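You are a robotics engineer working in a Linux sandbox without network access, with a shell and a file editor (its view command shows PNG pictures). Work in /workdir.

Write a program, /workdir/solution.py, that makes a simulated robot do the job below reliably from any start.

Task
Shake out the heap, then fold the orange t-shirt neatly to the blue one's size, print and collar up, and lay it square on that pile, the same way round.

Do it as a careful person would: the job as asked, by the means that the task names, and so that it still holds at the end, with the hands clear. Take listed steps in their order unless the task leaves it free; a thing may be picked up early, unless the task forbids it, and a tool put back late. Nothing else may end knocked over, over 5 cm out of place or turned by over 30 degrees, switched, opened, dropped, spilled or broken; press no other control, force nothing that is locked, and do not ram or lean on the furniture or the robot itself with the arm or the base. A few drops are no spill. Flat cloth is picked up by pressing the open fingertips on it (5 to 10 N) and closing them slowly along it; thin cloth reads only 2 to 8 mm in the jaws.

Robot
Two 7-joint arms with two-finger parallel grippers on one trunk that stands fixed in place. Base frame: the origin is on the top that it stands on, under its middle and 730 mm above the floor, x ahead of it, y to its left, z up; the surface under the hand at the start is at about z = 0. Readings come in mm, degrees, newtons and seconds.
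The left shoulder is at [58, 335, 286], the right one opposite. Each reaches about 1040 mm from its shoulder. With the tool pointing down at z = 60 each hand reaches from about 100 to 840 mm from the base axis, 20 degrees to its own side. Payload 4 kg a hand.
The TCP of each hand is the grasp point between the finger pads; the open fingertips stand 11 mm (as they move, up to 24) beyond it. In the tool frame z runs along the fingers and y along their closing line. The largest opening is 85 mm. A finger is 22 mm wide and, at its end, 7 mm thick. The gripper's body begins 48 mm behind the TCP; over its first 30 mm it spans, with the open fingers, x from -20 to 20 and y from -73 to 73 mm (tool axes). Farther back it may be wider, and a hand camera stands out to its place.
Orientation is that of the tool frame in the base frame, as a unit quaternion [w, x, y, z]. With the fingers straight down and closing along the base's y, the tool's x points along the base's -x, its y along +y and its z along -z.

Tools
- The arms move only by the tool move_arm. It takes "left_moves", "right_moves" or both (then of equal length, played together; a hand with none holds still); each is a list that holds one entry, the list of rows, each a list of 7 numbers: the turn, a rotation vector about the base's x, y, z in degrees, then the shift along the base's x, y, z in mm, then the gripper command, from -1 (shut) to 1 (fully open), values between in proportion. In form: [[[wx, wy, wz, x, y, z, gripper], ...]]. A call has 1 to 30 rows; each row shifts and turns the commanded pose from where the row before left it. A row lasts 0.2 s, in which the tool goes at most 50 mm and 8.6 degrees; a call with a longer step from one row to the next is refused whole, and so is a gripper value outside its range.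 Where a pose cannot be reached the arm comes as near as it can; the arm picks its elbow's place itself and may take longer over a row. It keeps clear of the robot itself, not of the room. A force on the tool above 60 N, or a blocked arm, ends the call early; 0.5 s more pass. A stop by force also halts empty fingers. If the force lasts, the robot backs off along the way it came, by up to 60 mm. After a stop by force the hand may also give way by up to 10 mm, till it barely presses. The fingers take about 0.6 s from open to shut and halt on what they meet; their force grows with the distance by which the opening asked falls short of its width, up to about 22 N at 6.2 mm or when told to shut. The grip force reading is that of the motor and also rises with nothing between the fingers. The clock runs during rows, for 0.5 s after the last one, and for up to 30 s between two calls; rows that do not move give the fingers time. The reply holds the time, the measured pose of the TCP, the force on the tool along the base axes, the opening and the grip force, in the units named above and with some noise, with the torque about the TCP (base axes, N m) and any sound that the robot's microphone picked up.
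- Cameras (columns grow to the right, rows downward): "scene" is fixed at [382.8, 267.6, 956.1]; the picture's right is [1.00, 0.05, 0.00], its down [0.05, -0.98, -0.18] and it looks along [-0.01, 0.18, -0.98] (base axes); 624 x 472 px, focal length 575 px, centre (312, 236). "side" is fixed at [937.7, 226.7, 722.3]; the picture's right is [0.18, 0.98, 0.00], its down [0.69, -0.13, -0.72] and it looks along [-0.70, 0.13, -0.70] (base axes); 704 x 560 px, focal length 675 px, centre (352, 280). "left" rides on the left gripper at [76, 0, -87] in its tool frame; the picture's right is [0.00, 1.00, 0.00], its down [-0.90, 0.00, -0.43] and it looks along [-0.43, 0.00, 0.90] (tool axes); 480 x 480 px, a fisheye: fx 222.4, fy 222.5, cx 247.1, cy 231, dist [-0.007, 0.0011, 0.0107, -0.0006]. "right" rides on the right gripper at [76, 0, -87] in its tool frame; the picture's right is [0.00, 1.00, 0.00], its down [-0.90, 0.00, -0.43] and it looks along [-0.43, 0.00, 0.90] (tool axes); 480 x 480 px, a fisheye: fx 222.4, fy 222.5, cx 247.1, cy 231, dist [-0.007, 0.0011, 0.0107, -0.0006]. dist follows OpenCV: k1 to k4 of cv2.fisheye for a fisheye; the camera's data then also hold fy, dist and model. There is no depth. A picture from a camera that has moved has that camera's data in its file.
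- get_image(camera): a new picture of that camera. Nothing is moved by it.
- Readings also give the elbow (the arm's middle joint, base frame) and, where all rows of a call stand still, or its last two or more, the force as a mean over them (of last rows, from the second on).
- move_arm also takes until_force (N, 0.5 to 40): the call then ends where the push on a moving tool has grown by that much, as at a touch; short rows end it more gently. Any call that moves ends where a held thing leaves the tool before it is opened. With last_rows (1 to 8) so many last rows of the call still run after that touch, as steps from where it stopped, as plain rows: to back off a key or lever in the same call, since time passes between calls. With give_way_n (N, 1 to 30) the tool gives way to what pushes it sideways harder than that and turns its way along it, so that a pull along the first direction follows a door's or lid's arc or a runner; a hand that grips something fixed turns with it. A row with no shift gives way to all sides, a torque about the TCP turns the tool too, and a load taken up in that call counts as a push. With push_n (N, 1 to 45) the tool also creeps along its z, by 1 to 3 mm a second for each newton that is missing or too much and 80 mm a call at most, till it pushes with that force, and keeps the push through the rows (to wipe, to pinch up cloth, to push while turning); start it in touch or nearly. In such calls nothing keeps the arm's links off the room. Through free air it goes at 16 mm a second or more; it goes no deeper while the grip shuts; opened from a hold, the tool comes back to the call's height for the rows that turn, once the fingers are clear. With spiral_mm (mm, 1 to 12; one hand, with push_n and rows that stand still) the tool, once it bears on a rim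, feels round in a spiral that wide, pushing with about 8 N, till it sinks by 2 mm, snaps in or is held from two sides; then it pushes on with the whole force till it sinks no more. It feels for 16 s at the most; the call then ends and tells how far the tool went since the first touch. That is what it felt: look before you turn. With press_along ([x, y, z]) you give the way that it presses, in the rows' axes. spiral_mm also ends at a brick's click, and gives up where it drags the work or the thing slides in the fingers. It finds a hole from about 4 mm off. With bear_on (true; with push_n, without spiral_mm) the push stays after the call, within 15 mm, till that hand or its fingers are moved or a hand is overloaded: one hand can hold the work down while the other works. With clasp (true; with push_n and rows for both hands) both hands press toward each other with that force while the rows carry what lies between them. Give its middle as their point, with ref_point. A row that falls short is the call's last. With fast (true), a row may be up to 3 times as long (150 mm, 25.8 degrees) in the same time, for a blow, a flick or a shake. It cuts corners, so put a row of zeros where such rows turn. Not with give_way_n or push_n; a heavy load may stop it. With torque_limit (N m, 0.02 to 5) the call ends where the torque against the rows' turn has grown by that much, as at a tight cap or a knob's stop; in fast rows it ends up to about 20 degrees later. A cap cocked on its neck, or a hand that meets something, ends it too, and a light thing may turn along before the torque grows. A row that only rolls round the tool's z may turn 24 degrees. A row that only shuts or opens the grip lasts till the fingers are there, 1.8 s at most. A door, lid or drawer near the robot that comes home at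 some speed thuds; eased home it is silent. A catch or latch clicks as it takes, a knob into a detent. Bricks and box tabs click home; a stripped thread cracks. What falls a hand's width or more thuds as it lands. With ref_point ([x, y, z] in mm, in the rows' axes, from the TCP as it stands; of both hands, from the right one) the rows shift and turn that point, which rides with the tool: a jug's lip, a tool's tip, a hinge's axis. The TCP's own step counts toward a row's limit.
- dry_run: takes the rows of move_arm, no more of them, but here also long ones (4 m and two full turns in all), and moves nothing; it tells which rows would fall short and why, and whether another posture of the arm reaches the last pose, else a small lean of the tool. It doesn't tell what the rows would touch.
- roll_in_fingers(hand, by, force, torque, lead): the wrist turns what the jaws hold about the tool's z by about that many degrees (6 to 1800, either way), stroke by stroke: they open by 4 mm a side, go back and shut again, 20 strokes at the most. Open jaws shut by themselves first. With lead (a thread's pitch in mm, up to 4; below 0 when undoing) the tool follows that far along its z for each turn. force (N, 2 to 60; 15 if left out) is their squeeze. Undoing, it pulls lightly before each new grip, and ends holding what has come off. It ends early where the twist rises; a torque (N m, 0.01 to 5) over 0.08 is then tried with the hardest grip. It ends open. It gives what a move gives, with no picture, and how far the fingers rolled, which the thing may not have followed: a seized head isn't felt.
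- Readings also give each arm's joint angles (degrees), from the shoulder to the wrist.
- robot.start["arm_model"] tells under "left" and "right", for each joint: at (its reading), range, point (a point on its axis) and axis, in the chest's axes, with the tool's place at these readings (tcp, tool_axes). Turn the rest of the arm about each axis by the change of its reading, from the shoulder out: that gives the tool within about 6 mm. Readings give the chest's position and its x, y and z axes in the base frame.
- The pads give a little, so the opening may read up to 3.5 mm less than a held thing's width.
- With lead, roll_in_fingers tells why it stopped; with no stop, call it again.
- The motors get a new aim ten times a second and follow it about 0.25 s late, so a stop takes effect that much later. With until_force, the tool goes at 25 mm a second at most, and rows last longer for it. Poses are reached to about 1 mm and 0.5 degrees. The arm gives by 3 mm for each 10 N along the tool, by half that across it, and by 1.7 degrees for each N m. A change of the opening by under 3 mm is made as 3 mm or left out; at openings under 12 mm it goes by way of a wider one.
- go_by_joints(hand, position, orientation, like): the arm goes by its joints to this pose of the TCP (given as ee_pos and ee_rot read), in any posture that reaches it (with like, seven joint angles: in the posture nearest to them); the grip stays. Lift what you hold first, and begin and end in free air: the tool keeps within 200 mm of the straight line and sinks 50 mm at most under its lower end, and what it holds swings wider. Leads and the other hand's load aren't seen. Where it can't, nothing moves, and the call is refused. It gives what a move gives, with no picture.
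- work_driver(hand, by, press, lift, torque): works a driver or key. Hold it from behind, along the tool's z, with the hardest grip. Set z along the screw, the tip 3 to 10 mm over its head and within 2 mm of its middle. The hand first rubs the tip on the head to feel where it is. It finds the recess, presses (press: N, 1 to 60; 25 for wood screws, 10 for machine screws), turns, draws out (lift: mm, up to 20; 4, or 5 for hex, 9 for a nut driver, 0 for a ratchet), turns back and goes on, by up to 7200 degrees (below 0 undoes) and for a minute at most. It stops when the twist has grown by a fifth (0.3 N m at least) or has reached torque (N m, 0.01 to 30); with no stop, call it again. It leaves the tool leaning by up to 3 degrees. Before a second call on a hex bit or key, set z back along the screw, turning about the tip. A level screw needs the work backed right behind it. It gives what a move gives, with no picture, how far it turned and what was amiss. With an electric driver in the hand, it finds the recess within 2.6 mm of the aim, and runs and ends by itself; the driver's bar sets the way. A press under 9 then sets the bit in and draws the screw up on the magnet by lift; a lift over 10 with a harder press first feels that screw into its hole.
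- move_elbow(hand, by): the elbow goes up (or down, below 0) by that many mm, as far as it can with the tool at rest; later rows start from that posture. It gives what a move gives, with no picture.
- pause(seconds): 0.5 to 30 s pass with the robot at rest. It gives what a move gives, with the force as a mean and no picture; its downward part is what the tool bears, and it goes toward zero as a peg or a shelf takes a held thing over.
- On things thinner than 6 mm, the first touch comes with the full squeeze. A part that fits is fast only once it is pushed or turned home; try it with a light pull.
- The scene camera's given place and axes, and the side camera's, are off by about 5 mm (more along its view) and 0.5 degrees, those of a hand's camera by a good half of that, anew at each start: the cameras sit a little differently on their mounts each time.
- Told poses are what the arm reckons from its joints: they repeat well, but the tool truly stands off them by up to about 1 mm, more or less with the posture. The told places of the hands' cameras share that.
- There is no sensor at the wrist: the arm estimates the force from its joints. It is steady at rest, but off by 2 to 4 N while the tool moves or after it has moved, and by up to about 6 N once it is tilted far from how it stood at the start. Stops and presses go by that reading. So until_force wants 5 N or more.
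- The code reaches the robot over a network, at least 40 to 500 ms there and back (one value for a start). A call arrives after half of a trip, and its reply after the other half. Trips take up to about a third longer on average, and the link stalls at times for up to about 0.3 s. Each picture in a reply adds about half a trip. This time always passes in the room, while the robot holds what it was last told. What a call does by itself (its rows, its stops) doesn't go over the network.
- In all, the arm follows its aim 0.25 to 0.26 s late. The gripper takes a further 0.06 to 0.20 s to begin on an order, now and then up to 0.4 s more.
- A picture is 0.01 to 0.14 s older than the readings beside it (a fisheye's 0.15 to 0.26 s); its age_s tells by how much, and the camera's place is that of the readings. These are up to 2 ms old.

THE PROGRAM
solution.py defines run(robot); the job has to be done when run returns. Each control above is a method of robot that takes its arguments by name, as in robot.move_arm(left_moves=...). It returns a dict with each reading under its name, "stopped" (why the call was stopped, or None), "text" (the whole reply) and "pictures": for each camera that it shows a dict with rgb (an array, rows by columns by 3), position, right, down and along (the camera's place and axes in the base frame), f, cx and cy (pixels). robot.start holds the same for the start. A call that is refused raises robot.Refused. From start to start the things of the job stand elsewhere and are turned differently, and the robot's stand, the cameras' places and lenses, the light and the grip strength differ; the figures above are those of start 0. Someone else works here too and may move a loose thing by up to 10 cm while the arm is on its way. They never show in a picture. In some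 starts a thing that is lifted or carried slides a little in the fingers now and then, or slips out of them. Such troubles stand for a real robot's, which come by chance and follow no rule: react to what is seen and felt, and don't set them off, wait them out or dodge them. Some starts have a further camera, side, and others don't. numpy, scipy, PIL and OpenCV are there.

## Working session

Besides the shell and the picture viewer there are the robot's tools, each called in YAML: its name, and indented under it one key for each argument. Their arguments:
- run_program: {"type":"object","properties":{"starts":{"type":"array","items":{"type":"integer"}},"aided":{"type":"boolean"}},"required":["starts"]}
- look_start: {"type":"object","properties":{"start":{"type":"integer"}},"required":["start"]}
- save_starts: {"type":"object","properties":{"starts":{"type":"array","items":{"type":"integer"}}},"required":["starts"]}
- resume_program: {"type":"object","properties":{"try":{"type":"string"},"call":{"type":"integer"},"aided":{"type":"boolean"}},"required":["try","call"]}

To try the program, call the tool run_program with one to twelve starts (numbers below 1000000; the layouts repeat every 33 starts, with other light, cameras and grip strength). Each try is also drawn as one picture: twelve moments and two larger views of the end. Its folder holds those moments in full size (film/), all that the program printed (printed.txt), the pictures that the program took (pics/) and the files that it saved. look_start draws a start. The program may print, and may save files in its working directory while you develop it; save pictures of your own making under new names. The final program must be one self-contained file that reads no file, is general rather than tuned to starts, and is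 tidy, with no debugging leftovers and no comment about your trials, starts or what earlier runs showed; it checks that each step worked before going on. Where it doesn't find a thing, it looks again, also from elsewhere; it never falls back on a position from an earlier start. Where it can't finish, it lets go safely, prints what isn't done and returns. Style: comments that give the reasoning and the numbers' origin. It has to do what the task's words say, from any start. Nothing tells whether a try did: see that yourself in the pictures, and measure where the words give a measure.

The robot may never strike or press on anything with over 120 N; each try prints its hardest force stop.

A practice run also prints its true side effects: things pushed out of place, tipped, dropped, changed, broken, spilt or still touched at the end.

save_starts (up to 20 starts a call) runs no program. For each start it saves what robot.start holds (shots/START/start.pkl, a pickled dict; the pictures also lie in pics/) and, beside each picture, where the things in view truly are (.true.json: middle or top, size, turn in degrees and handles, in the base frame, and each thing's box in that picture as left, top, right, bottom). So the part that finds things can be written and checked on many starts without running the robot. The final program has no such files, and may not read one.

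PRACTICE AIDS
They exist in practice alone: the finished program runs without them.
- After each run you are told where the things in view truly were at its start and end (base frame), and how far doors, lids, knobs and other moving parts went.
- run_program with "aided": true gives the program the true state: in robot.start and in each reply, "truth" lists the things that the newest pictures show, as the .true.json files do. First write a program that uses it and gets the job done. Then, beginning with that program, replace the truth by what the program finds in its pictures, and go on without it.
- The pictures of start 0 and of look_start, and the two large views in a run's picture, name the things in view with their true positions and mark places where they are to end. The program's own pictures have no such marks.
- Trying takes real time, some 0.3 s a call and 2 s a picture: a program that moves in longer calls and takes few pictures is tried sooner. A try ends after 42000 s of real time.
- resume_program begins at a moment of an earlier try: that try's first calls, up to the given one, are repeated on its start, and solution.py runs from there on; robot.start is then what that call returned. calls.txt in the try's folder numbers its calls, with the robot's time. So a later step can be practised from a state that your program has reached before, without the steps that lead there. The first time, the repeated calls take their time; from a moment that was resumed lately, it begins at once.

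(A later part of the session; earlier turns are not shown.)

```bash
cd /workdir; ls; wc -l src/*; cat build.sh; cat src/e_tracks.py
```

```text
build.sh
dev
pics
runs
shots
solution.py
src
start0
  161 src/a_geometry.py
  219 src/b_vision.py
  376 src/c_arms.py
  209 src/d_scene.py
  234 src/e_tracks.py
  606 src/f_job.py
 1805 total
cd /workdir; cat src/[a-f]_*.py > dev/lib.py
if [ "$1" = final ]; then cp dev/lib.py solution.py; else cat dev/lib.py dev/exp.py dev/tail.py dev/variants.py > solution.py; fi
# ---------------------------------------------------------------- the hands' tracks

# A pinch sets one finger this far inside the cloth's edge and the other just outside it.
BITE = 34.0
LAYER = 1.3  # one layer of the cloth under a fingertip
GIVE = 0.3  # the arm yields this many mm for each N along the tool
PRESS = 7.0
TOE = 1.5


def pinch_poses(edge, inward, layers=2, bite=BITE, splay=UPRIGHT, ground=0.0):
    """Above an edge, on it, and shut on it.

    The hand moves inward as the jaws close, so the inner finger stands still and
    the outer one gathers the edge: the rest of the cloth stays where it lies.
    """
    width = 5 * round(bite / 5) + 10
    z = ground + layers * LAYER - PRESS * GIVE + corner_drop(splay)
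    # Lean so that the outer finger, which has no cloth under it, comes near the table too.
    step = max(layers * LAYER - TOE, 0)
    lean = splay + inward * np.degrees(step / width)
    heading = bearing(inward) + 90
    middle = edge + inward * (bite - width / 2)
    return [pose(middle, ground + 120, heading, lean, width), pose(middle, z - step / 2 - shortening(width), heading, lean, width),
            pose(middle + inward * (width / 2 - 2), z - step / 2 + 0.3, heading, lean)]


# A tip can be pinched from somewhat aside too, where the arm has no room for more.
SKEWS = np.array([0, -30, 30, -60, 60, -90, 90])
SKEW_COSTS = np.abs(SKEWS / 25)


def tip_tracks(tips, outward):
    return np.array([track(*pinch_poses(tips - outward * abs(skew) / 5, -toward(bearing(outward) + skew), 3)) for skew in SKEWS])


def lay_poses(grip, heading, end, way, hang, wipe):
    """From a grip up till the cloth hangs free, then down a slope that trails it out behind the hand.

    The slope is flatter than 45 degrees, so the cloth is dragged a little, which
    turns its lowest edge backward and pulls it straight.
    """
    return [altered(grip, z=min(0.75 * hang, 330)),
            pose(end - way * hang, min(hang + 110, 540), heading),
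            pose(end - way * (hang + DRAG), hang + 20, heading),
            pose(end - way * 70, 75, heading),
            *release_poses(end, way, 20, heading, wipe=wipe)]


DRAG = 60
LIFTED, HANGING, TOUCHDOWN, LAID = CARRY, CARRY + 1, CARRY + 2, CARRY + 4
WIPE = 40
# How wide the jaws open to let go. The loop gathered from a stack of layers
# springs apart and stays wedged between them unless they open wide.
NARROW, WIDE = 35, 65


def release_poses(end, way, z, heading, lean=UPRIGHT, width=NARROW, wipe=WIPE):
    """Down, open while going on, and away.

    The rear finger stays nearly in place as the jaws open; going on, it wipes
    the pinched edge over, so that it falls flat.
    """
    return [pose(end, z, heading, lean), pose(end + way * (width / 2 - 7.5), z - 3, heading, lean, width),
            pose(end + way * wipe, z - 6, heading, lean, width),
            pose(end + way * (2.3 * wipe - WIPE), z + 90, heading, lean, max(width, JAWS))]


def pair_plans(grips, ends, ways, lines, span, hang, wipe=WIPE):
    """Plans that take cloth with both hands and lay it along ways, the left hand at +line, the right at -line."""
    before = wrap(bearing(grips[0, SHUT, XY] - grips[1, SHUT, XY]) - 90)
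    turn = wrap(bearing(lines) - 90) - before  # the way round in which the arms don't cross
    return np.stack([track(*grip, *lay_poses(grip[SHUT], grip[SHUT, HEADING] + turn, ends + side * lines * span / 2,
                                             ways, hang, wipe)) for grip, side in zip(grips, (1, -1))], -3)


CORNER_INSET = 15.0  # half a finger's width and the cameras' error


def hem_track(corner, other, inward):
    """The jaws have to close along the shirt; pinched aslant, the hem stays rolled up."""
    return track(*pinch_poses(corner + unit(other - corner) * CORNER_INSET, inward))


KEY_STEPS = [HOVER, TOUCH, SHUT, -2, -1]  # enough of a fold to judge it by
ROUNDING = 10.0  # cloth that a fold's round bend takes up beyond a sharp crease


def fold_track(edge, inward, travel, layers, z, arch, bite=BITE, splay=UPRIGHT, aside=0.0, **release):
    """Take an edge and lay it down 'travel' farther in, on an arc that rises 'arch' above the straight way."""
    grip = pinch_poses(edge, inward, layers, bite, splay)
    heading = grip[SHUT][..., HEADING]
    reach = max(travel / 2 - bite, 5)
    arc = [pose(placed((aside * a / np.pi, travel / 2 - reach * np.cos(a)), edge, inward),
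                z * a / np.pi + arch * np.sin(a), heading, splay) for a in np.radians([45, 90, 135])]
    # Hands that draw the cloth apart on their way go on doing so as they let go.
    end, way = placed((aside, travel / 2 + reach), edge, inward), placed((aside / 40, 1), 0, inward)
    return track(*grip, *arc, *release_poses(end, way, z, heading, splay, **release))


def flap_track(origin, axis, side, half_width, point, home, inset=0.0):
    """Fold a point (out, along) of a side's edge to the mirror image of its home, where it first lay.

    The hem end is made narrower, so that the collar end covers it after the last fold.
    """
    at_hem = point[1] < ARMPIT[1] / 2
    crease = half_width - 8 * at_hem
    move = np.subtract((2 * crease + ROUNDING - home[0], home[1]), point)
    inward = placed(unit(move) * (side, 1), 0, axis)
    travel = length(move) - 2 * inset
    # The arc is too flat to drag the rest along. A wipe would push the sleeve's long flap out of square.
    return fold_track(placed(np.multiply(point, (side, 1)), origin, axis) + inset * inward, inward, travel, 2,
                      22 if at_hem else 28, 0.55 * max(travel / 2 - BITE, 5) + 20, wipe=WIPE if at_hem else 10)


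# Where a thing is in the way at a sleeve's tip, the sleeve is pinched this much farther in.
SLEEVE_INSET = 25.0

# The collar's ends stand out, so the shoulders beside them are taken with a deeper bite.
SHOULDER_BITE = 45.0
# Hands that work side by side lean apart by this much, and may both lean one way besides.
SPLAY = 14.0
COMMON_LEANS = (0, -SPLAY, SPLAY)


def cross_fold_plans(collar, inward, half_width, packet_length):
    """Both hands fold the strip's collar end over its hem end. They take it where the sides lie on it.

    The strip is stiff: on an arc much lower than half the packet's length it pushes the hem half along.
    Let go 60 mm up, the pinched collar springs straight before it touches anything.
    """
    # The collar's tips end the strip, 8 mm beyond the shoulders. The hands part by 12 mm to keep the top smooth.
    return np.concatenate([
        either_way(*(fold_track(placed((side * (half_width - 20), 8), collar, inward), inward, 2 * packet_length, 4, 60, 83,
                                SHOULDER_BITE, right_of(inward) * (lean - side * SPLAY), 6 * side, width=60, wipe=wipe)
                     for side in (1, -1)))
        for wipe in (45, 20) for lean in COMMON_LEANS])


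PACKET_LAYERS = 8
# The packet is held this far from its fold, which is 30 mm inside the edge of its shorter hem half.
HOLD = 143.0
# So deep a pinch leaves the collar standing in an arch on whatever it is let go over. The packet is
# therefore laid too far, with its collar beyond the pile's end, and then drawn home by its fold.
# From the pile's fold edge: where the hanging packet starts down, and where its fold comes to lie.
# The first pair is best; the next ones suit a far pile, the last ones one beside an arm's column.
LANDINGS = np.array([(-45, 55), (-10, 55), (25, 55), (60, 60), (80, 75), (-45, 35), (-45, 20)])
LANDING_COSTS = np.array([0, 0.5, 1.5, 3, 5, 3, 6])
# The hands' lean aside at the packet and at the pile, and forward where the pile lies close to an arm's column.
STACK_LEANS = np.array(list(itertools.product(COMMON_LEANS, COMMON_LEANS, (0, 30))))
LAY_BACK = 25.0  # the hands lean back by this much as the packet comes down, to reach beyond the pile
LAY_HEIGHT = PILE_TOP + 60
STRETCH = 6.0  # each hand draws the packet this much outward, so that it doesn't sag between them


def stack_plans(centres, axes, size, pile, landing, ground=0.0):
    """Both hands lift the packet by its open end and lay it on the pile, fold first.

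    Shoulders and hem are held together, so no fold can open.
    """
    half_span, bite = min(size[0], pile.size[0]) / 2 - 23, np.clip(size[1] - 10 - HOLD, 50, 75)
    lines, across = right_of(axes), right_of(pile.axis)  # toward the left hand
    before = wrap(bearing(lines) - 90) + 90
    turn = wrap(bearing(across) - 90) + 90 - before  # the way round in which the arms don't cross
    folds, edge = centres - axes * size[1] / 2, pile.point(0, -0.5)
    start, last = landing[0], landing[1] + HOLD - 5  # the sloping packet spans a little less than its length
    hang = PILE_TOP + HOLD + 12  # the round fold stretches as it hangs
    slope = (start, hang + 20), (max(start + 30, 25), hang - 26), (last - 25, LAY_HEIGHT + 12)

    def hand_track(hand, first_lean, last_lean, forward):
        side = (1, -1)[hand]
        grip = pinch_poses(folds + axes * (HOLD + bite) + side * half_span * lines, -axes, PACKET_LAYERS, bite,
                           lines * (first_lean - side * SPLAY), ground)
        carried = []
        for share in np.linspace(0, 1, 4):
            line, heading = toward(before + share * turn), grip[SHUT][..., HEADING] + share * turn
            middle = (1 - share) * (folds + 50 * axes) + share * (edge + (start + 70) * pile.axis)
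            lean = line * ((1 - share) * first_lean + share * last_lean - side * SPLAY) + share * (forward - LAY_BACK) * pile.axis
            carried.append(pose(middle + side * (half_span + share * STRETCH) * line, hang + 30, heading, lean))
        lane = edge + side * (half_span + STRETCH) * across
        carried += [pose(lane + along * pile.axis, z, heading, lean) for along, z in slope]
        end = within_reach(hand, pose(lane + last * pile.axis, LAY_HEIGHT, heading, lean + LAY_BACK * pile.axis))
        # In a leant hand one of the opening fingers sinks. Next to a column there is little room to go on.
        high = LAY_HEIGHT + np.abs(WIDE / 2 * finger_axis(end)[..., XY] @ pile.axis)
        onward = (15 if forward else WIDE / 2 - 5) * pile.axis
        return track(*grip, *carried, end, altered(end, high, WIDE, onward), altered(end, high + 10, WIDE, onward),
                     altered(end, high + 50, WIDE, onward - 0.7 * forward * pile.axis))

    return np.array([both(0, hand_track(0, *leans), hand_track(1, *leans)) for leans in STACK_LEANS])


TOW_BITE, TOW_Z, TOW_WIPE, TOW_WIDTH = 40.0, 25.0, 40.0, 60
def tow_track(laid, home, axis):
    """Take the middle of the fold of the packet that is laid on the pile, and draw it home."""
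    grip = pinch_poses(laid.point(0, -0.5), laid.axis, PACKET_LAYERS, TOW_BITE, ground=PILE_TOP)
    heading, z = grip[SHUT][HEADING] + wrap(bearing(axis) - bearing(laid.axis)), PILE_TOP + TOW_Z
    return track(*grip, pose(grip[SHUT][XY] - 8 * axis, z, heading),
                 *release_poses(home + (TOW_BITE - 2) * axis, -axis, z, heading, width=TOW_WIDTH, wipe=TOW_WIPE))


# Where two hands may press on the flat or the side-folded shirt, as (across, along) from its middle.
PRESS_PAIRS = np.array([[(0, -110), (0, 110)], [(0, -160), (0, 160)], [(0, -160), (0, 40)], [(0, -40), (0, 160)],
                        [(-30, -110), (30, 110)], [(30, -110), (-30, 110)], [(-100, 0), (100, 0)]])


def slide_track(routes, layers, at=(0, 0)):
    """Press with wide open jaws on a point of the cloth and slide that along routes [..., step, (x, y, bearing)]."""
    steps = pose(placed(at, routes[..., XY], toward(routes[..., 2])),
                 layers * LAYER - PRESS * GIVE - shortening(85), routes[..., 2], width=85)
    first, last = steps[..., :1, :], steps[..., -1:, :]
    return np.concatenate([altered(first, z=120), first, steps, altered(last, z=120)], -2)


PUSH_LEAD = 30.0  # the fingers come down this far behind the pile; its lower shirt may stick out by 10 mm


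def push_track(pile, way, distance):
    """Push the pile along one of its axes. Wide open fingers, 6 mm above the table, keep both shirts straight."""
    touching = pile.centre - way * (np.abs(local(way, 0, pile.axis)) @ pile.size / 2 + 11)  # a finger is 22 mm wide
    low = 6 - shortening(85)
    steps = (-PUSH_LEAD, 120), (-PUSH_LEAD, low), (distance, low), (distance - PUSH_LEAD, low), (distance - PUSH_LEAD, 120)
    return track(*(pose(touching + way * along, z, bearing(way), width=85) for along, z in steps))


def moved_plans(plans, start, goals):
    """Plans [goal, ...] for cloth that has been slid from start to goals, each (x, y, bearing)."""
    goals = goals.reshape((-1,) + (1,) * (plans.ndim - 1) + (3,))
    old, new = toward(start[2]), toward(goals[..., 2])
    moved = pose(placed(local(plans[..., XY], start[XY], old), goals[..., XY], new), plans[..., Z],
                 plans[..., HEADING] + goals[..., 2] - start[2], placed(local(plans[..., LEAN], 0, old), 0, new),
                 plans[..., WIDTH])
    return np.where(pinching_hands(plans)[..., None, None], moved, plans)
```

```bash
cd /workdir; cat src/f_job.py
```

```text
# ---------------------------------------------------------------- the job

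# How far the shirt hangs under the fingertips when held by one tip, by both sleeves, by the hem.
HANG_BY_TIP, HANG_BY_SLEEVES, HANG_BY_HEM = 480.0, 305.0, SHIRT_LENGTH - BITE
SLEEVE_SPAN = 2 * (CUFF_TOP[0] - 5)
# Points of the flat shirt and the room that each needs; a cuff may lap over what is beside it.
SHIRT_POINTS = covering(SHIRT)
SHIRT_MARGINS = np.interp(np.abs(SHIRT_POINTS[:, 0]), (ARMPIT[0], CUFF_LOW[0], CUFF_TOP[0]), (20, -10, -50))
ONE_HANDED = 5.0
TIME_LIMIT = 1200.0


class Job:
    def __init__(self, robot):
        self.arms = Arms(robot)
        self.scene = Scene(robot, self.arms)
        self.shirt_at = MIDDLE
        self.pile = None
        self.pile_home = None  # where the pile belongs, once it has been pushed aside
        # Where pinches have missed and where the collar has been laid; the same step there would end the same.
        self.missed = self.laid = np.empty((0, 2))

    # ------------------------------------------------------------ gripping and letting go

    def touch_down(self, plan):
        """Play a plan up to its touch; returns how much higher than planned each hand is."""
        arms, hands = self.arms, np.flatnonzero(pinching_hands(plan))
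        near, touch = plan[:, TOUCH].copy(), plan[:, TOUCH]
        near[hands, Z] += PILE_TOP + 6  # from here on slowly, in case the pile was pushed under the hand
        arms.must_follow(arms.approach(track(plan[:, HOVER], near)), (TRAVEL, TRAVEL, 30), fast=True)
        if max(map(arms.twisted, hands)) > 70:  # such an arm would run into its joints' ends later on
            arms.must_follow(plan[:, [HOVER]])
            for hand in hands:
                arms.settle(hand, altered(plan[hand, HOVER], z=200))
            arms.must_follow(track(plan[:, HOVER], near), 30)
        idle = [arms.read(hand, "ft_force")[Z] for hand in (0, 1)]
        for _ in range(2):  # the force is only estimated, so a first stop may be a false one
            if arms.follow(track(touch), 5, until_force=14) or (arms.aim - touch)[hands, Z].max() < 12:
                break
        for _ in range(5):
            # Each hand ends where its force says, whatever the cloth under it turned out to be.
            goal = arms.aim.copy()
            for hand in hands:
                force = arms.read(hand, "ft_force")[Z] - idle[hand]
                above = goal[hand, Z] - touch[hand, Z]
                goal[hand, Z] += -min(above, 8) if force < 3 and above > 2 else (force - PRESS) * GIVE
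            if np.abs(goal - arms.aim).max() < 1.3:
                break
            arms.must_follow(track(goal), 4)
        if (goal - touch)[hands, Z].max() > 16:
            raise Setback("the fingers came down on something else than the shirt")
        return (goal[:, Z] - touch[:, Z]).clip(-4, None)

    def pinch(self, plan):
        """Play a plan up to its shut jaws, and check that they hold cloth."""
        self.missed = np.vstack([self.missed, plan[pinching_hands(plan), TOUCH, XY]])
        higher = self.touch_down(plan)
        self.arms.must_follow(track(altered(plan[:, SHUT], z=plan[:, SHUT, Z] + higher)), 3.5)
        self.check_grip()
        self.missed = self.missed[:0]

    def check_grip(self):
        if not all(self.arms.holds(hand) for hand in (0, 1) if self.arms.aim[hand, WIDTH] == 0):
            raise Setback("the fingers hold no cloth")

    def carry(self, plan, stride=48, fast=False):
        self.arms.must_follow(plan, stride, fast)
        self.check_grip()

    def release(self, plan):
        """Play the three steps that follow the last hold in every track."""
        if not self.arms.follow(plan[:, -3:], (3, 10, 40)):
            self.let_go()

    def shake(self, way):
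        top = self.arms.aim
        low = top.copy()
        low[top[:, WIDTH] == 0, XYZ] += [*(30 * way), -100]
        self.carry(track(low, top, top, low, top, top), 110, fast=True)

    def stretch(self, span):
        """Draw the hands apart till the cloth is taut or they are that far apart."""
        arms = self.arms
        line = arms.aim[0, XY] - arms.aim[1, XY]
        apart = np.array([unit(line), -unit(line)])
        if span > length(line) + 6:
            if not arms.follow(track(altered(arms.aim, shift=apart * (span - length(line)) / 2)), 5, until_force=6):
                arms.follow(track(altered(arms.aim, shift=-apart * 6)))
            self.check_grip()

    def slide(self, plans, routes, cost=0.0):
        """Slide the shirt by the easiest of plans [hands, route]; returns where its route ends."""
        plan, (_, route) = self.arms.easiest(plans, cost)
        plan[:, CARRY:-1, Z] += self.touch_down(plan)[:, None]
        self.arms.must_follow(plan[:, CARRY:], [20] * (len(routes[route]) - 1) + [45])
        self.shirt_at = routes[route, -1, XY]
        return routes[route, -1]

    def put_down(self, hands):
        """Lower the cloth that hangs from these hands onto the roomiest part of the table."""
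        heap, aim = 150 * toward(np.arange(0, 360, 45)), self.arms.aim
        spots = np.unique(self.scene.sites(heap, 8)[0].round(), axis=0)
        over = altered(aim, shift=(spots - aim[hands, XY].mean(0))[:, None])
        plans = np.where(np.isin((0, 1), hands)[:, None, None],
                         track(aim, over, pose(over[..., XY], BOARD_TOP + 20, over[..., HEADING])), PARKED[:, None])
        plan, (spot,) = self.arms.easiest(plans, self.scene.crowding(spots[:, None] + heap), 3 * MOST_STRAIN)
        self.arms.follow(plan)
        self.shirt_at = spots[spot]

    def let_go(self):
        """Put down whatever is held, open the jaws and raise the hands."""
        arms = self.arms
        holding = [hand for hand in (0, 1) if arms.holds(hand) and arms.aim[hand, Z] > 150]
        with contextlib.suppress(NoRoom):
            if holding:
                self.put_down(holding)
        with contextlib.suppress(NoRoom):
            free = altered(arms.aim, z=arms.aim[:, Z] + 12, width=JAWS)
            arms.follow(track(free, altered(free, z=np.maximum(free[:, Z], 160))), (3, 40))

    # ------------------------------------------------------------ making space

    def crowded(self):
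        """Even at the best place, laying the shirt out and folding it would take several times the arms' limit."""
        origins, axes = self.scene.sites(SHIRT_POINTS, 8, SHIRT_MARGINS)
        grips = [pinch_poses(placed((side * (HEM_CORNER[0] - CORNER_INSET), 0), origins, axes), axes) for side in (1, -1)]
        lays = [track(*grip, *lay_poses(grip[SHUT], grip[SHUT][:, HEADING], grip[SHUT][:, XY], -axes, HANG_BY_HEM, 15))
                for grip in grips]
        cost = (self.arms.rated(either_way(*lays))[1].min(0) + self.folding_strain(origins, axes)
                + self.scene.crowding(placed(SHIRT_POINTS, origins[:, None], axes[:, None]), SHIRT_MARGINS))
        return cost.min() > 5 * MOST_STRAIN

    def push_pile(self, way, distance):
        """Tells whether the push was made to its end."""
        arms = self.arms
        arms.obstacles.pop()  # the last of them is the pile
        try:
            plan, _ = arms.easiest(alone(push_track(self.pile, way, distance)))
            arms.must_follow(arms.approach(plan[:, [HOVER]]), TRAVEL, fast=True)
            # The pile slides under a few newtons, so far more means that something else is met.
            arms.must_follow(plan[:, TOUCH:-2], 15, until_force=20)
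            self.pile.centre = self.pile.centre + way * distance
            self.scene.blue = filled(self.pile.corners())
            arms.must_follow(plan[:, -2:], 40)
            return True
        except Setback:
            self.let_go()
            return False
        finally:
            self.scene.map_obstacles()

    def push_pile_aside(self, cloth):
        """Push the pile away from the robot, as far as it can be used and brought back; tells whether it went."""
        pile = self.pile = self.scene.find_pile()
        way = pile.nearest_way(pile.centre)
        distances = np.arange(10, 181, 10)
        shifts = distances[:, None, None] * way
        rims = resampled(pile.corners(), 20) + shifts
        behind = pile.centre + way * (pile.size[1] / 2 + 11 + PUSH_LEAD) + shifts
        # It may stand out over the table's edge by a third of the way to its middle. To lay a shirt
        # on it both hands lean, which adds 190 mm to their reach; to push it back one stands upright.
        allowed = ((lookup(self.scene.edge, rims).min(1) > -40) & (lookup(cloth.depth, rims).max(1) < 10)
                   & (length(pile.centre + shifts - SHOULDERS[:, XY]).max(1) < FARTHEST + 190)
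                   & (length(behind - SHOULDERS[:, XY]).min(1) < FARTHEST + 10))
        distance = (distances * allowed.cumprod()).max()
        if distance < 80:
            return False
        if self.pile_home is None:
            self.pile_home = pile.centre
        return self.push_pile(way, distance)

    def put_pile_back(self, packet):
        """The packet rides on the pile and hides it, so it has to show where the pile is."""
        hidden = self.pile.centre - packet.centre
        for _ in range(4):
            off = self.pile_home - self.pile.centre
            if length(off) < 30:
                self.pile_home = None
                return
            way = self.pile.nearest_way(off)
            self.push_pile(way, off @ way)
            self.shirt_at = self.pile.centre
            self.pile.centre = self.check_top().centre + hidden
        raise Stuck("the shirt lies folded on the pile, but that can't be pushed back")

    # ------------------------------------------------------------ shaking out

    def trail_plan(self, hand):
        """A plan that lays the cloth in one hand out in a line whose far end the other hand reaches."""
        def plans_at(ends, ways):
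            heading = azimuth(hand, ends) + wrap(bearing(ways) + 90 - azimuth(hand, ends), 180)
            own = track(*lay_poses(self.arms.aim[hand], heading, ends, ways, HANG_BY_TIP, wipe=10))
            # The far end comes to lie up to 50 mm to either side.
            tips = [placed((side, -HANG_BY_TIP - 10), ends, ways) for side in (-50, 50)]
            second = np.stack([both(hand, own[:, -4:-3], track(*pinch_poses(tip, ways))) for tip in tips])
            girth = 50 * right_of(ways)[:, None]
            cost = self.arms.rated(second)[1].clip(0, 40).mean(0) / 2 + 1 + ways[:, 1] * (1 if hand else -1)
            return (both(hand, own, PARKED[1 - hand])[None],
                    cost + self.scene.snagging(own[:, 1:3, XY] - girth, own[:, 1:3, XY] + girth))

        shape = covering([(0, 0), (70, -130), (80, -300), (50, -HANG_BY_TIP - 30),
                          (-50, -HANG_BY_TIP - 30), (-80, -300), (-70, -130)])
        return self.scene.best_site(shape, np.where(shape[:, 1] < -200, 20, 0), plans_at)

    def lift_off_pile(self, mask):
        """Take the shirt where both fingers stand on top of the pile, so that they don't push it."""
        middle = MAP_XY.reshape(-1, 2)[depth_inside(mask & self.scene.blue).argmax()]
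        ways = toward(np.arange(0, 180, 30))
        self.pinch(self.arms.easiest(alone(track(*pinch_poses(middle - 12 * ways, ways, 1, ground=PILE_TOP + 3))))[0])
        self.carry(track(altered(self.arms.aim, z=PARKED[:, Z] + 80)))
        self.let_go()

    def trail_out(self, tips, outward, cost=0.0):
        """Lift the cloth by one of its tips, shake it and trail it out.

        Returns the hand, which still holds, and the cloth's far tip with its outward direction.
        """
        cost = cost + self.scene.crowding((tips + 15 * outward)[:, None], 10)
        cost = cost + 6 * (length(tips[:, None] - self.missed) < 40).sum(-1)
        reach = np.array([length(tips - shoulder[XY]) / 1000 for shoulder in SHOULDERS])
        plan, (hand, _, _) = self.arms.easiest(alone(tip_tracks(tips, outward)), cost + SKEW_COSTS[:, None] + reach[:, None])
        self.pinch(plan)
        plan, way = self.trail_plan(hand)
        self.carry(plan[:, :2], 60, fast=True)
        self.shake(way)
        self.carry(plan[:, 2:-3])
        held = self.arms.aim[hand, XY]
        self.shirt_at = held - way * HANG_BY_TIP / 2
        views = self.scene.look(held - way * 0.8 * HANG_BY_TIP, [1 - hand])
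        mask = agreed(views, "orange", CLOTH_EDGE, self.scene.table)
        if area(mask) < 80 ** 2:
            raise Setback("the shirt is not where it was trailed out")
        tips, outward, _ = Cloth(views, mask, CLOTH_EDGE).tips()
        far = length(tips - held).argmax()
        return hand, tips[far], outward[far]

    def lay_out(self, plan, way, span):
        """Pinch, lift the cloth in both hands, stretch and shake it, and lay it down."""
        self.pinch(plan)
        line = unit(plan[0, HANGING, XY] - plan[1, HANGING, XY])
        apart = np.array([[line], [-line]]) / 2

        def as_held(steps):
            spans = [length(q[0, XY] - q[1, XY]) for q in (self.arms.aim, plan[:, HANGING])]
            return altered(steps, shift=apart * min(spans[0] - spans[1], 0))

        self.carry(np.concatenate([plan[:, [LIFTED]], as_held(plan[:, [HANGING]])], 1), 60, fast=True)
        self.stretch(span)
        self.shake(way)
        rest = as_held(plan[:, TOUCHDOWN:])
        self.shirt_at = rest[:, [0, -4], XY].mean((0, 1))
        self.carry(rest[:, :-3], (40, 36, 22))
        self.release(rest)

    def spread(self, pinches, cost):
        """Stretch the shirt between two far corners and lay it down; returns them and the way it was laid."""
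        grips = pinches[self.arms.easiest(pinches, cost)[1]]

        def plans_at(ends, ways):
            lines = right_of(ways) * np.where(ways[:, :1] > 0, -1, 1)
            plans = pair_plans(grips, ends, ways, lines, SLEEVE_SPAN, HANG_BY_SLEEVES, wipe=10)
            hems = ends - ways * (HANG_BY_SLEEVES + 10)
            second = both(0, *(track(*pinch_poses(hems + side * lines * HEM_CORNER[0], ways)) for side in (1, -1)))
            hanging = plans[:, :, HANGING:TOUCHDOWN + 1, XY]
            return plans[None], self.arms.rated(second)[1] + self.scene.snagging(hanging[:, 0], hanging[:, 1])

        top = SLEEVE_SPAN / 2
        shape = covering([(top, 0), (ARMPIT[0], -80), (HEM_CORNER[0], -HANG_BY_SLEEVES - 30),
                          (-HEM_CORNER[0], -HANG_BY_SLEEVES - 30), (-ARMPIT[0], -80), (-top, 0)])
        plan, way = self.scene.best_site(shape, np.where(shape[:, 1] < -200, 15, 0), plans_at)
        self.lay_out(plan, way, SLEEVE_SPAN + 40)
        return plan[:, LAID, XY], way

    def spread_heap(self, cloth):
        """Find two far corners of the cloth by trailing it out, and spread it by them."""
        tips, outward, bluntness = cloth.tips()
        hand, tip, outward = self.trail_out(tips, outward, 60 * bluntness - 50 * length(tips - cloth.centre) / length(tips - cloth.centre).max())
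        # From a sleeve or a hem corner the far tip is 470 mm or more away.
< truncated lines 279-340 >
... = [placed((side * (HEM_CORNER[0] + 5), -15), origins, axes) for side in (1, -1)]
                again = either_way(hem_track(*ends, axes), hem_track(*ends[::-1], axes))
                cost = cost + (self.arms.rated(again)[1].min(0) - 4).clip(0, 8)
            return np.array(plans), np.add.outer((0, 0, 5, 5), cost)

        plan, axis = self.scene.best_site(SHIRT_POINTS, SHIRT_MARGINS, plans_at)
        self.laid = np.vstack([self.laid, plan[:, LAID, XY].mean(0) + axis * HANG_BY_HEM])
        self.lay_out(plan, -axis, length(plan[0, HANGING, XY] - plan[1, HANGING, XY]))
        return None, axis

    def shake_out(self):
        """Work on the shirt till it has been laid flat with its print down."""
        held = collar_way = None
        hem_lays, spreads, crowded = 0, 0, None
        while self.arms.reading["time"] < TIME_LIMIT:
            cloth = self.scene.find_cloth(self.shirt_at)
            self.shirt_at = cloth.centre
            self.pile = self.scene.pile or self.pile or self.scene.find_pile()
            if cloth.flat() and not cloth.print_up and collar_way is not None:
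                return cloth
            if area(cloth.mask & self.scene.blue) > 0.4 * area(cloth.mask):
                if self.arms.reading["time"] > TIME_LIMIT - 300:
                    break  # no time to fold it anew, so it had better stay as it is
                self.lift_off_pile(cloth.mask)
                continue
            crowded = self.crowded() if crowded is None else crowded
            if crowded and self.push_pile_aside(cloth):
                crowded = None
                continue
            # The steps that the cloth offers, the most useful first. A tangle that one laying by
            # the hem has left far from the shirt's outline sits in the hem itself.
            steps = [(self.lay_by_hem, cloth, *hem) for hem in cloth.hems()[:1] if hem_lays < (6 if cloth.overlap > 0.83 else 1)]
            if held is not None and not steps:
                steps.append((self.spread_again, cloth, held, collar_way, spreads))
            for step, *arguments in steps + [(self.spread_heap, cloth)]:
                before = self.arms.reading
                try:
                    held, collar_way = step(*arguments)
                    hem_lays = hem_lays + (0.5 if collar_way is None else 1) if step == self.lay_by_hem else 0
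                    spreads = spreads + 1 if step == self.spread_again else 0
                    break
                except NoRoom:
                    if self.arms.reading is not before or step == self.spread_heap:
                        raise
        raise Stuck("the shirt does not lie neatly folded on the pile, and the time is up")

    # ------------------------------------------------------------ folding

    def cramped(self, plans):
        """A cost for plans that pinch at the table's very edge, or pinch or lay cloth against a thing on it."""
        laying = excess(35 - lookup(self.scene.things, plans[..., -2, XY]), 0, 8) * (plans[..., -2, Z] < 80)
        return (np.maximum(self.scene.crowding(plans[..., [TOUCH], XY], 35), laying) * pinching_hands(plans)).max(-1)

    def make_room(self, cloth, plans, cost=0.0):
        """Slide the shirt, as little as will do, to where the arms can play one of the plans."""
        middle = (0, SHIRT_LENGTH / 2)
        start = np.r_[placed(middle, cloth.origin, cloth.axis), bearing(cloth.axis)]
        shape = local(resampled(outline(cloth.mask), 25), start[XY], cloth.axis)

        def routes_to(origins, axes):
            moves = np.c_[origins - start[XY], wrap(bearing(axes) - start[2])]
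            return start + moves[:, None] * np.linspace(0, 1, 5)[:, None]

        def effort(routes):
            return length((routes[:, -1] - start) / (40, 40, 12))

        def cost_at(origins, axes):
            routes = routes_to(origins, axes)
            moved = moved_plans(plans, start, routes[:, -1])
            ease = self.arms.rated(moved)[1] + self.cramped(moved)
            ease = (ease + 4 * np.maximum(ease - MOST_STRAIN / 2, 0) + cost).reshape(len(moved), -1).min(1)
            blocked = excess(self.scene.least_room(shape, start) - self.scene.room_along(shape, routes), 0, 2)
            return ease + blocked + effort(routes)

        shifts = np.vstack([[0, 0], *(radius * toward(np.arange(0, 360, 45)) for radius in (50, 120, 220))])
        goals = np.empty((0, 5))
        for turns in ((0, -25, 25, -55, 55, -90, 90), (-130, 130, -170, 170)):
            origins, axes, crowding = self.scene.good_sites(shape, 15, cost_at, start[XY] + np.tile(shifts, (len(turns), 1)),
                                                            toward(start[2] + np.repeat(turns, len(shifts))))
            goals = np.vstack([goals, np.c_[origins, axes, cost_at(origins, axes) + crowding]])
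            if goals[:, 4].min() < 2 * MOST_STRAIN:
                break
        origins, axes, costs = goals[:, :2], goals[:, 2:4], goals[:, 4]
        if costs.min() > 6 * MOST_STRAIN or effort(routes_to(origins, axes))[costs.argmin()] < 0.2:
            raise NoRoom("the table has no place for the next step")
        # Under one hand the cloth buckles, so it takes two, and they may have to go part of the way at a time.
        shares = np.array([1, 0.6, 0.3])
        routes = routes_to(origins, axes)[costs.argsort()[:24]]
        costs = np.sort(costs)[:24] + (1 - shares[:, None]) * (25 + 2 * effort(routes))
        routes = np.concatenate([start + share * (routes - start) for share in shares])
        pairs = [pair for pair in PRESS_PAIRS if lookup(depth_inside(cloth.mask), placed(pair, start[XY], cloth.axis)).min() > 45]
        if not pairs:
            raise NoRoom("the shirt lies too crumpled to be slid")
        slides = np.concatenate([either_way(*(slide_track(routes, 3, at) for at in pair)) for pair in pairs])
        goal = self.slide(slides, routes, costs.ravel() + np.repeat(length(np.mean(pairs, 1)) / 30, 2)[:, None])
        cloth.axis = toward(goal[2])
        cloth.origin = goal[XY] - placed(middle, 0, cloth.axis)

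    def make_fold(self, cloth, plans, cost=0.0):
        """Make the easiest of the folds, or else make room for it; tells whether it was made."""
        if (self.arms.rated(plans)[1] + self.cramped(plans)).min() > MOST_STRAIN:
            self.make_room(cloth, plans, cost)
            return False
        plan, _ = self.arms.easiest(plans, cost + self.cramped(plans))
        self.pinch(plan)
        self.carry(plan[:, CARRY:-3], 24)
        self.release(plan)
        return True

    def fold_side(self, cloth, side, crease, first):
        """Fold in whatever lies beyond a crease, and keep the cloth's patch, origin and axis up to date.

        Returns how far from the axis the folded side lies at the chest.
        """
        hem_home = None
        for _ in range(6):
            cells = local(MAP_XY[cloth.mask], cloth.origin, cloth.axis) * (side, 1)
            out, along = cells.T
            hem = (out > crease + 12) & (along < 100)
            # With the hem still out, a folded sleeve leaves the side lying aslant.
            sleeve = (out > crease + (50 if hem.any() else 25)) & (along > ARMPIT[1] - 20)
            points = []
            if sleeve.any():
                tip = along[sleeve & (out > out[sleeve].max() - 25)].mean()
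                points.append(2 * [(np.percentile(out[np.abs(along - tip) < 10], 99.5), tip)])
            if hem.any():
                corner = along[hem][(out - along)[hem].argmax()] + CORNER_INSET
                point = (np.percentile(out[np.abs(along - corner) < 10], 99.5), corner)
                hem_home = hem_home or point
                points.append([point, hem_home])
            if not points:
                return ((out > 0) & (np.abs(along - 290) < 90)).sum() * CELL ** 2 / 180
            insets = np.array([0, SLEEVE_INSET][:1 + sleeve.any()])
            main = np.array([flap_track(cloth.origin, cloth.axis, side, crease, *points[0], inset) for inset in insets])
            others = [flap_track(cloth.origin, cloth.axis, side, crease, *pair) for pair in points[1:]]
            plans = np.concatenate([alone(main), *(either_way(main, other) for other in others)])
            self.make_fold(cloth, plans, np.add.outer(ONE_HANDED * (np.arange(len(plans)) < 2), insets / 6))
            _, cloth.mask = self.scene.find_orange(self.shirt_at, 2 * CLOTH_EDGE)
            unfolded = (np.abs(SHIRT_RIM[:, 0]) < crease - 15) | (ON_BODY & (SHIRT_RIM[:, 0] * side < 0) & first)
            cloth.origin, cloth.axis = matched(cloth.origin, cloth.axis, cKDTree(outline(cloth.mask)), unfolded)
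        raise Setback("a side does not stay folded")

    def fold(self, cloth):
        """Fold the flat shirt to the pile's size, which brings the print up."""
        freer = min((1, -1), key=lambda side: self.side_strain(cloth.origin, cloth.axis, side))
        half_width = self.pile.size[0] / 2
        # The last fold spreads each side by 4 mm. The second side makes up for some of the first one's error.
        lacking = half_width - 4 - self.fold_side(cloth, freer, half_width, True)
        self.fold_side(cloth, -freer, half_width + np.clip(0.6 * lacking, -6, 6), False)
        for _ in range(7):
            strip = Box(cloth.mask, cloth.axis)
            cloth.origin, cloth.axis = strip.point(0, -0.5), strip.axis
            (shoulders, width), (hem, _) = strip.section(0.38), strip.section(-0.38)
            inward = unit(hem - shoulders)
            plans = cross_fold_plans(shoulders - inward * 0.12 * strip.size[1], inward, np.clip(width / 2, 80, 100), self.pile.size[1])
            if self.make_fold(cloth, plans):
                self.shirt_at = strip.point(0, -0.25)
                return
            _, cloth.mask = self.scene.find_orange(self.shirt_at, 2 * CLOTH_EDGE)
        raise Setback("the arms have no room for the last fold")

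    # ------------------------------------------------------------ stacking

    def find_packet(self, ground, tolerance):
        """The folded shirt, which has to be neat and within a tolerance of the pile's size."""
        z = ground + 3 * CLOTH_EDGE
        views, mask = self.scene.find_orange(self.shirt_at, z)
        packet = find_folded(views, "orange", z, mask)
        if not packet or packet.sticks_out > 15 or np.abs(packet.size - self.pile.size).max() > tolerance:
            raise Setback("the shirt is not folded neatly")
        return packet, views

    def slide_packet(self, packet):
        """Slide the packet to where both hands can take it, or as far toward that as one hand can."""
        shape, start = resampled(packet.shape(), 25), np.r_[packet.centre, bearing(packet.axis)]

        def cost_at(centres, axes):
            effort = length(np.c_[centres - packet.centre, angle_between(axes, packet.axis)] / (100, 100, 40))
            return effort + 2 * self.least_strain(stack_plans(centres, axes, packet.size, self.pile, LANDINGS[2]))

        centres, axes, crowding = self.scene.good_sites(shape, 60, cost_at, *self.scene.sites(shape, 3, 60))
        routes, cost = self.scene.routes(shape, start, np.c_[centres, bearing(axes)], cost_at(centres, axes) + crowding)
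        self.slide(alone(slide_track(routes, PACKET_LAYERS - 1)), routes, cost)

    def lay_on_pile(self, plan):
        self.pinch(plan)
        self.carry(plan[:, CARRY:-7], 30)
        self.carry(plan[:, -7:-3], (30, 30, 20, 14))
        self.release(plan)
        self.shirt_at = self.pile.centre

    def draw_home(self, packet_length):
        """Draw the packet by its fold into the pile's middle; its collar end trails out flat."""
        pile = self.pile
        home = pile.centre - pile.axis * packet_length / 2
        for _ in range(3):
            laid = Box(self.scene.find_orange(self.shirt_at, PILE_TOP + 3 * CLOTH_EDGE)[1], pile.axis)
            if not 10 < (laid.point(0, -0.5) - home) @ pile.axis < 130:
                return
            plan, _ = self.arms.easiest(alone(tow_track(laid, home, pile.axis)))
            try:
                self.pinch(plan)
                self.carry(plan[:, CARRY:-3], 12)
                self.release(plan)
            except Setback:
                self.let_go()

    def misfit(self, packet):
        """How far the packet's corners lie from the pile's edges."""
        return np.abs(local(packet.corners(), self.pile.centre, self.pile.axis) - self.pile.shape()).max()

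    def check_top(self):
        """The shirt on the pile, which has to be neat and to hide the blue one."""
        packet, views = self.find_packet(PILE_TOP, 22)
        # The pile may have been moved since it was last seen. The first 15 mm of it that stand out lie in shade.
        bare = opened(agreed(views, "blue", PILE_TOP - 6, depth_inside(packet.mask) > -30), 12) & self.scene.table
        if (bare & (depth_inside(filled(packet.corners())) < -10)).any():
            raise Setback("the folded shirt does not cover the pile")
        # On a smooth top the print's middle is 150 to 160 mm from the collar's end.
        if (packet.point(0, 0.5) - packet.print_at) @ packet.axis < 143:
            raise Setback("the collar end is tucked under")
        return packet

    def check_stack(self):
        packet = self.check_top()
        if self.misfit(packet) > 22:
            raise Setback("the folded shirt does not lie square on the pile")
        return packet

    def stack(self):
        for most_strain in np.linspace(9, 2 * MOST_STRAIN, 5):
            packet, _ = self.find_packet(0, 27)  # carrying it still evens out its size
            self.pile = self.scene.find_pile()
            plans = np.array([stack_plans(packet.centre, packet.axis, packet.size, self.pile, landing) for landing in LANDINGS])
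            with contextlib.suppress(NoRoom):
                plan, _ = self.arms.easiest(plans, LANDING_COSTS[:, None] + STACK_LEANS[:, 2] / 8, max(most_strain, MOST_STRAIN))
                if strain(plan[:, :CARRY], self.arms.obstacles) + self.cramped(plan) < most_strain:
                    break
            self.slide_packet(packet)
        else:
            raise Setback("the hands have no room to take the folded shirt")
        self.lay_on_pile(plan)
        self.draw_home(packet.size[1])
        packet = self.check_stack()
        if self.pile_home is not None:
            self.put_pile_back(packet)

    def finish(self):
        self.shirt_at = self.scene.survey()
        while True:
            try:
                self.fold(self.shake_out())
                return self.stack()
            except Setback as setback:
                print(f"Starting over: {setback}.")
                self.let_go()


def run(robot):
    job = Job(robot)
    try:
        job.finish()
    except (Stuck, Setback) as reason:
        job.let_go()
        print(f"Not done: {reason}.")
        if job.pile_home is not None:
            print("The pile was pushed aside to make space and is not back in its place.")
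```

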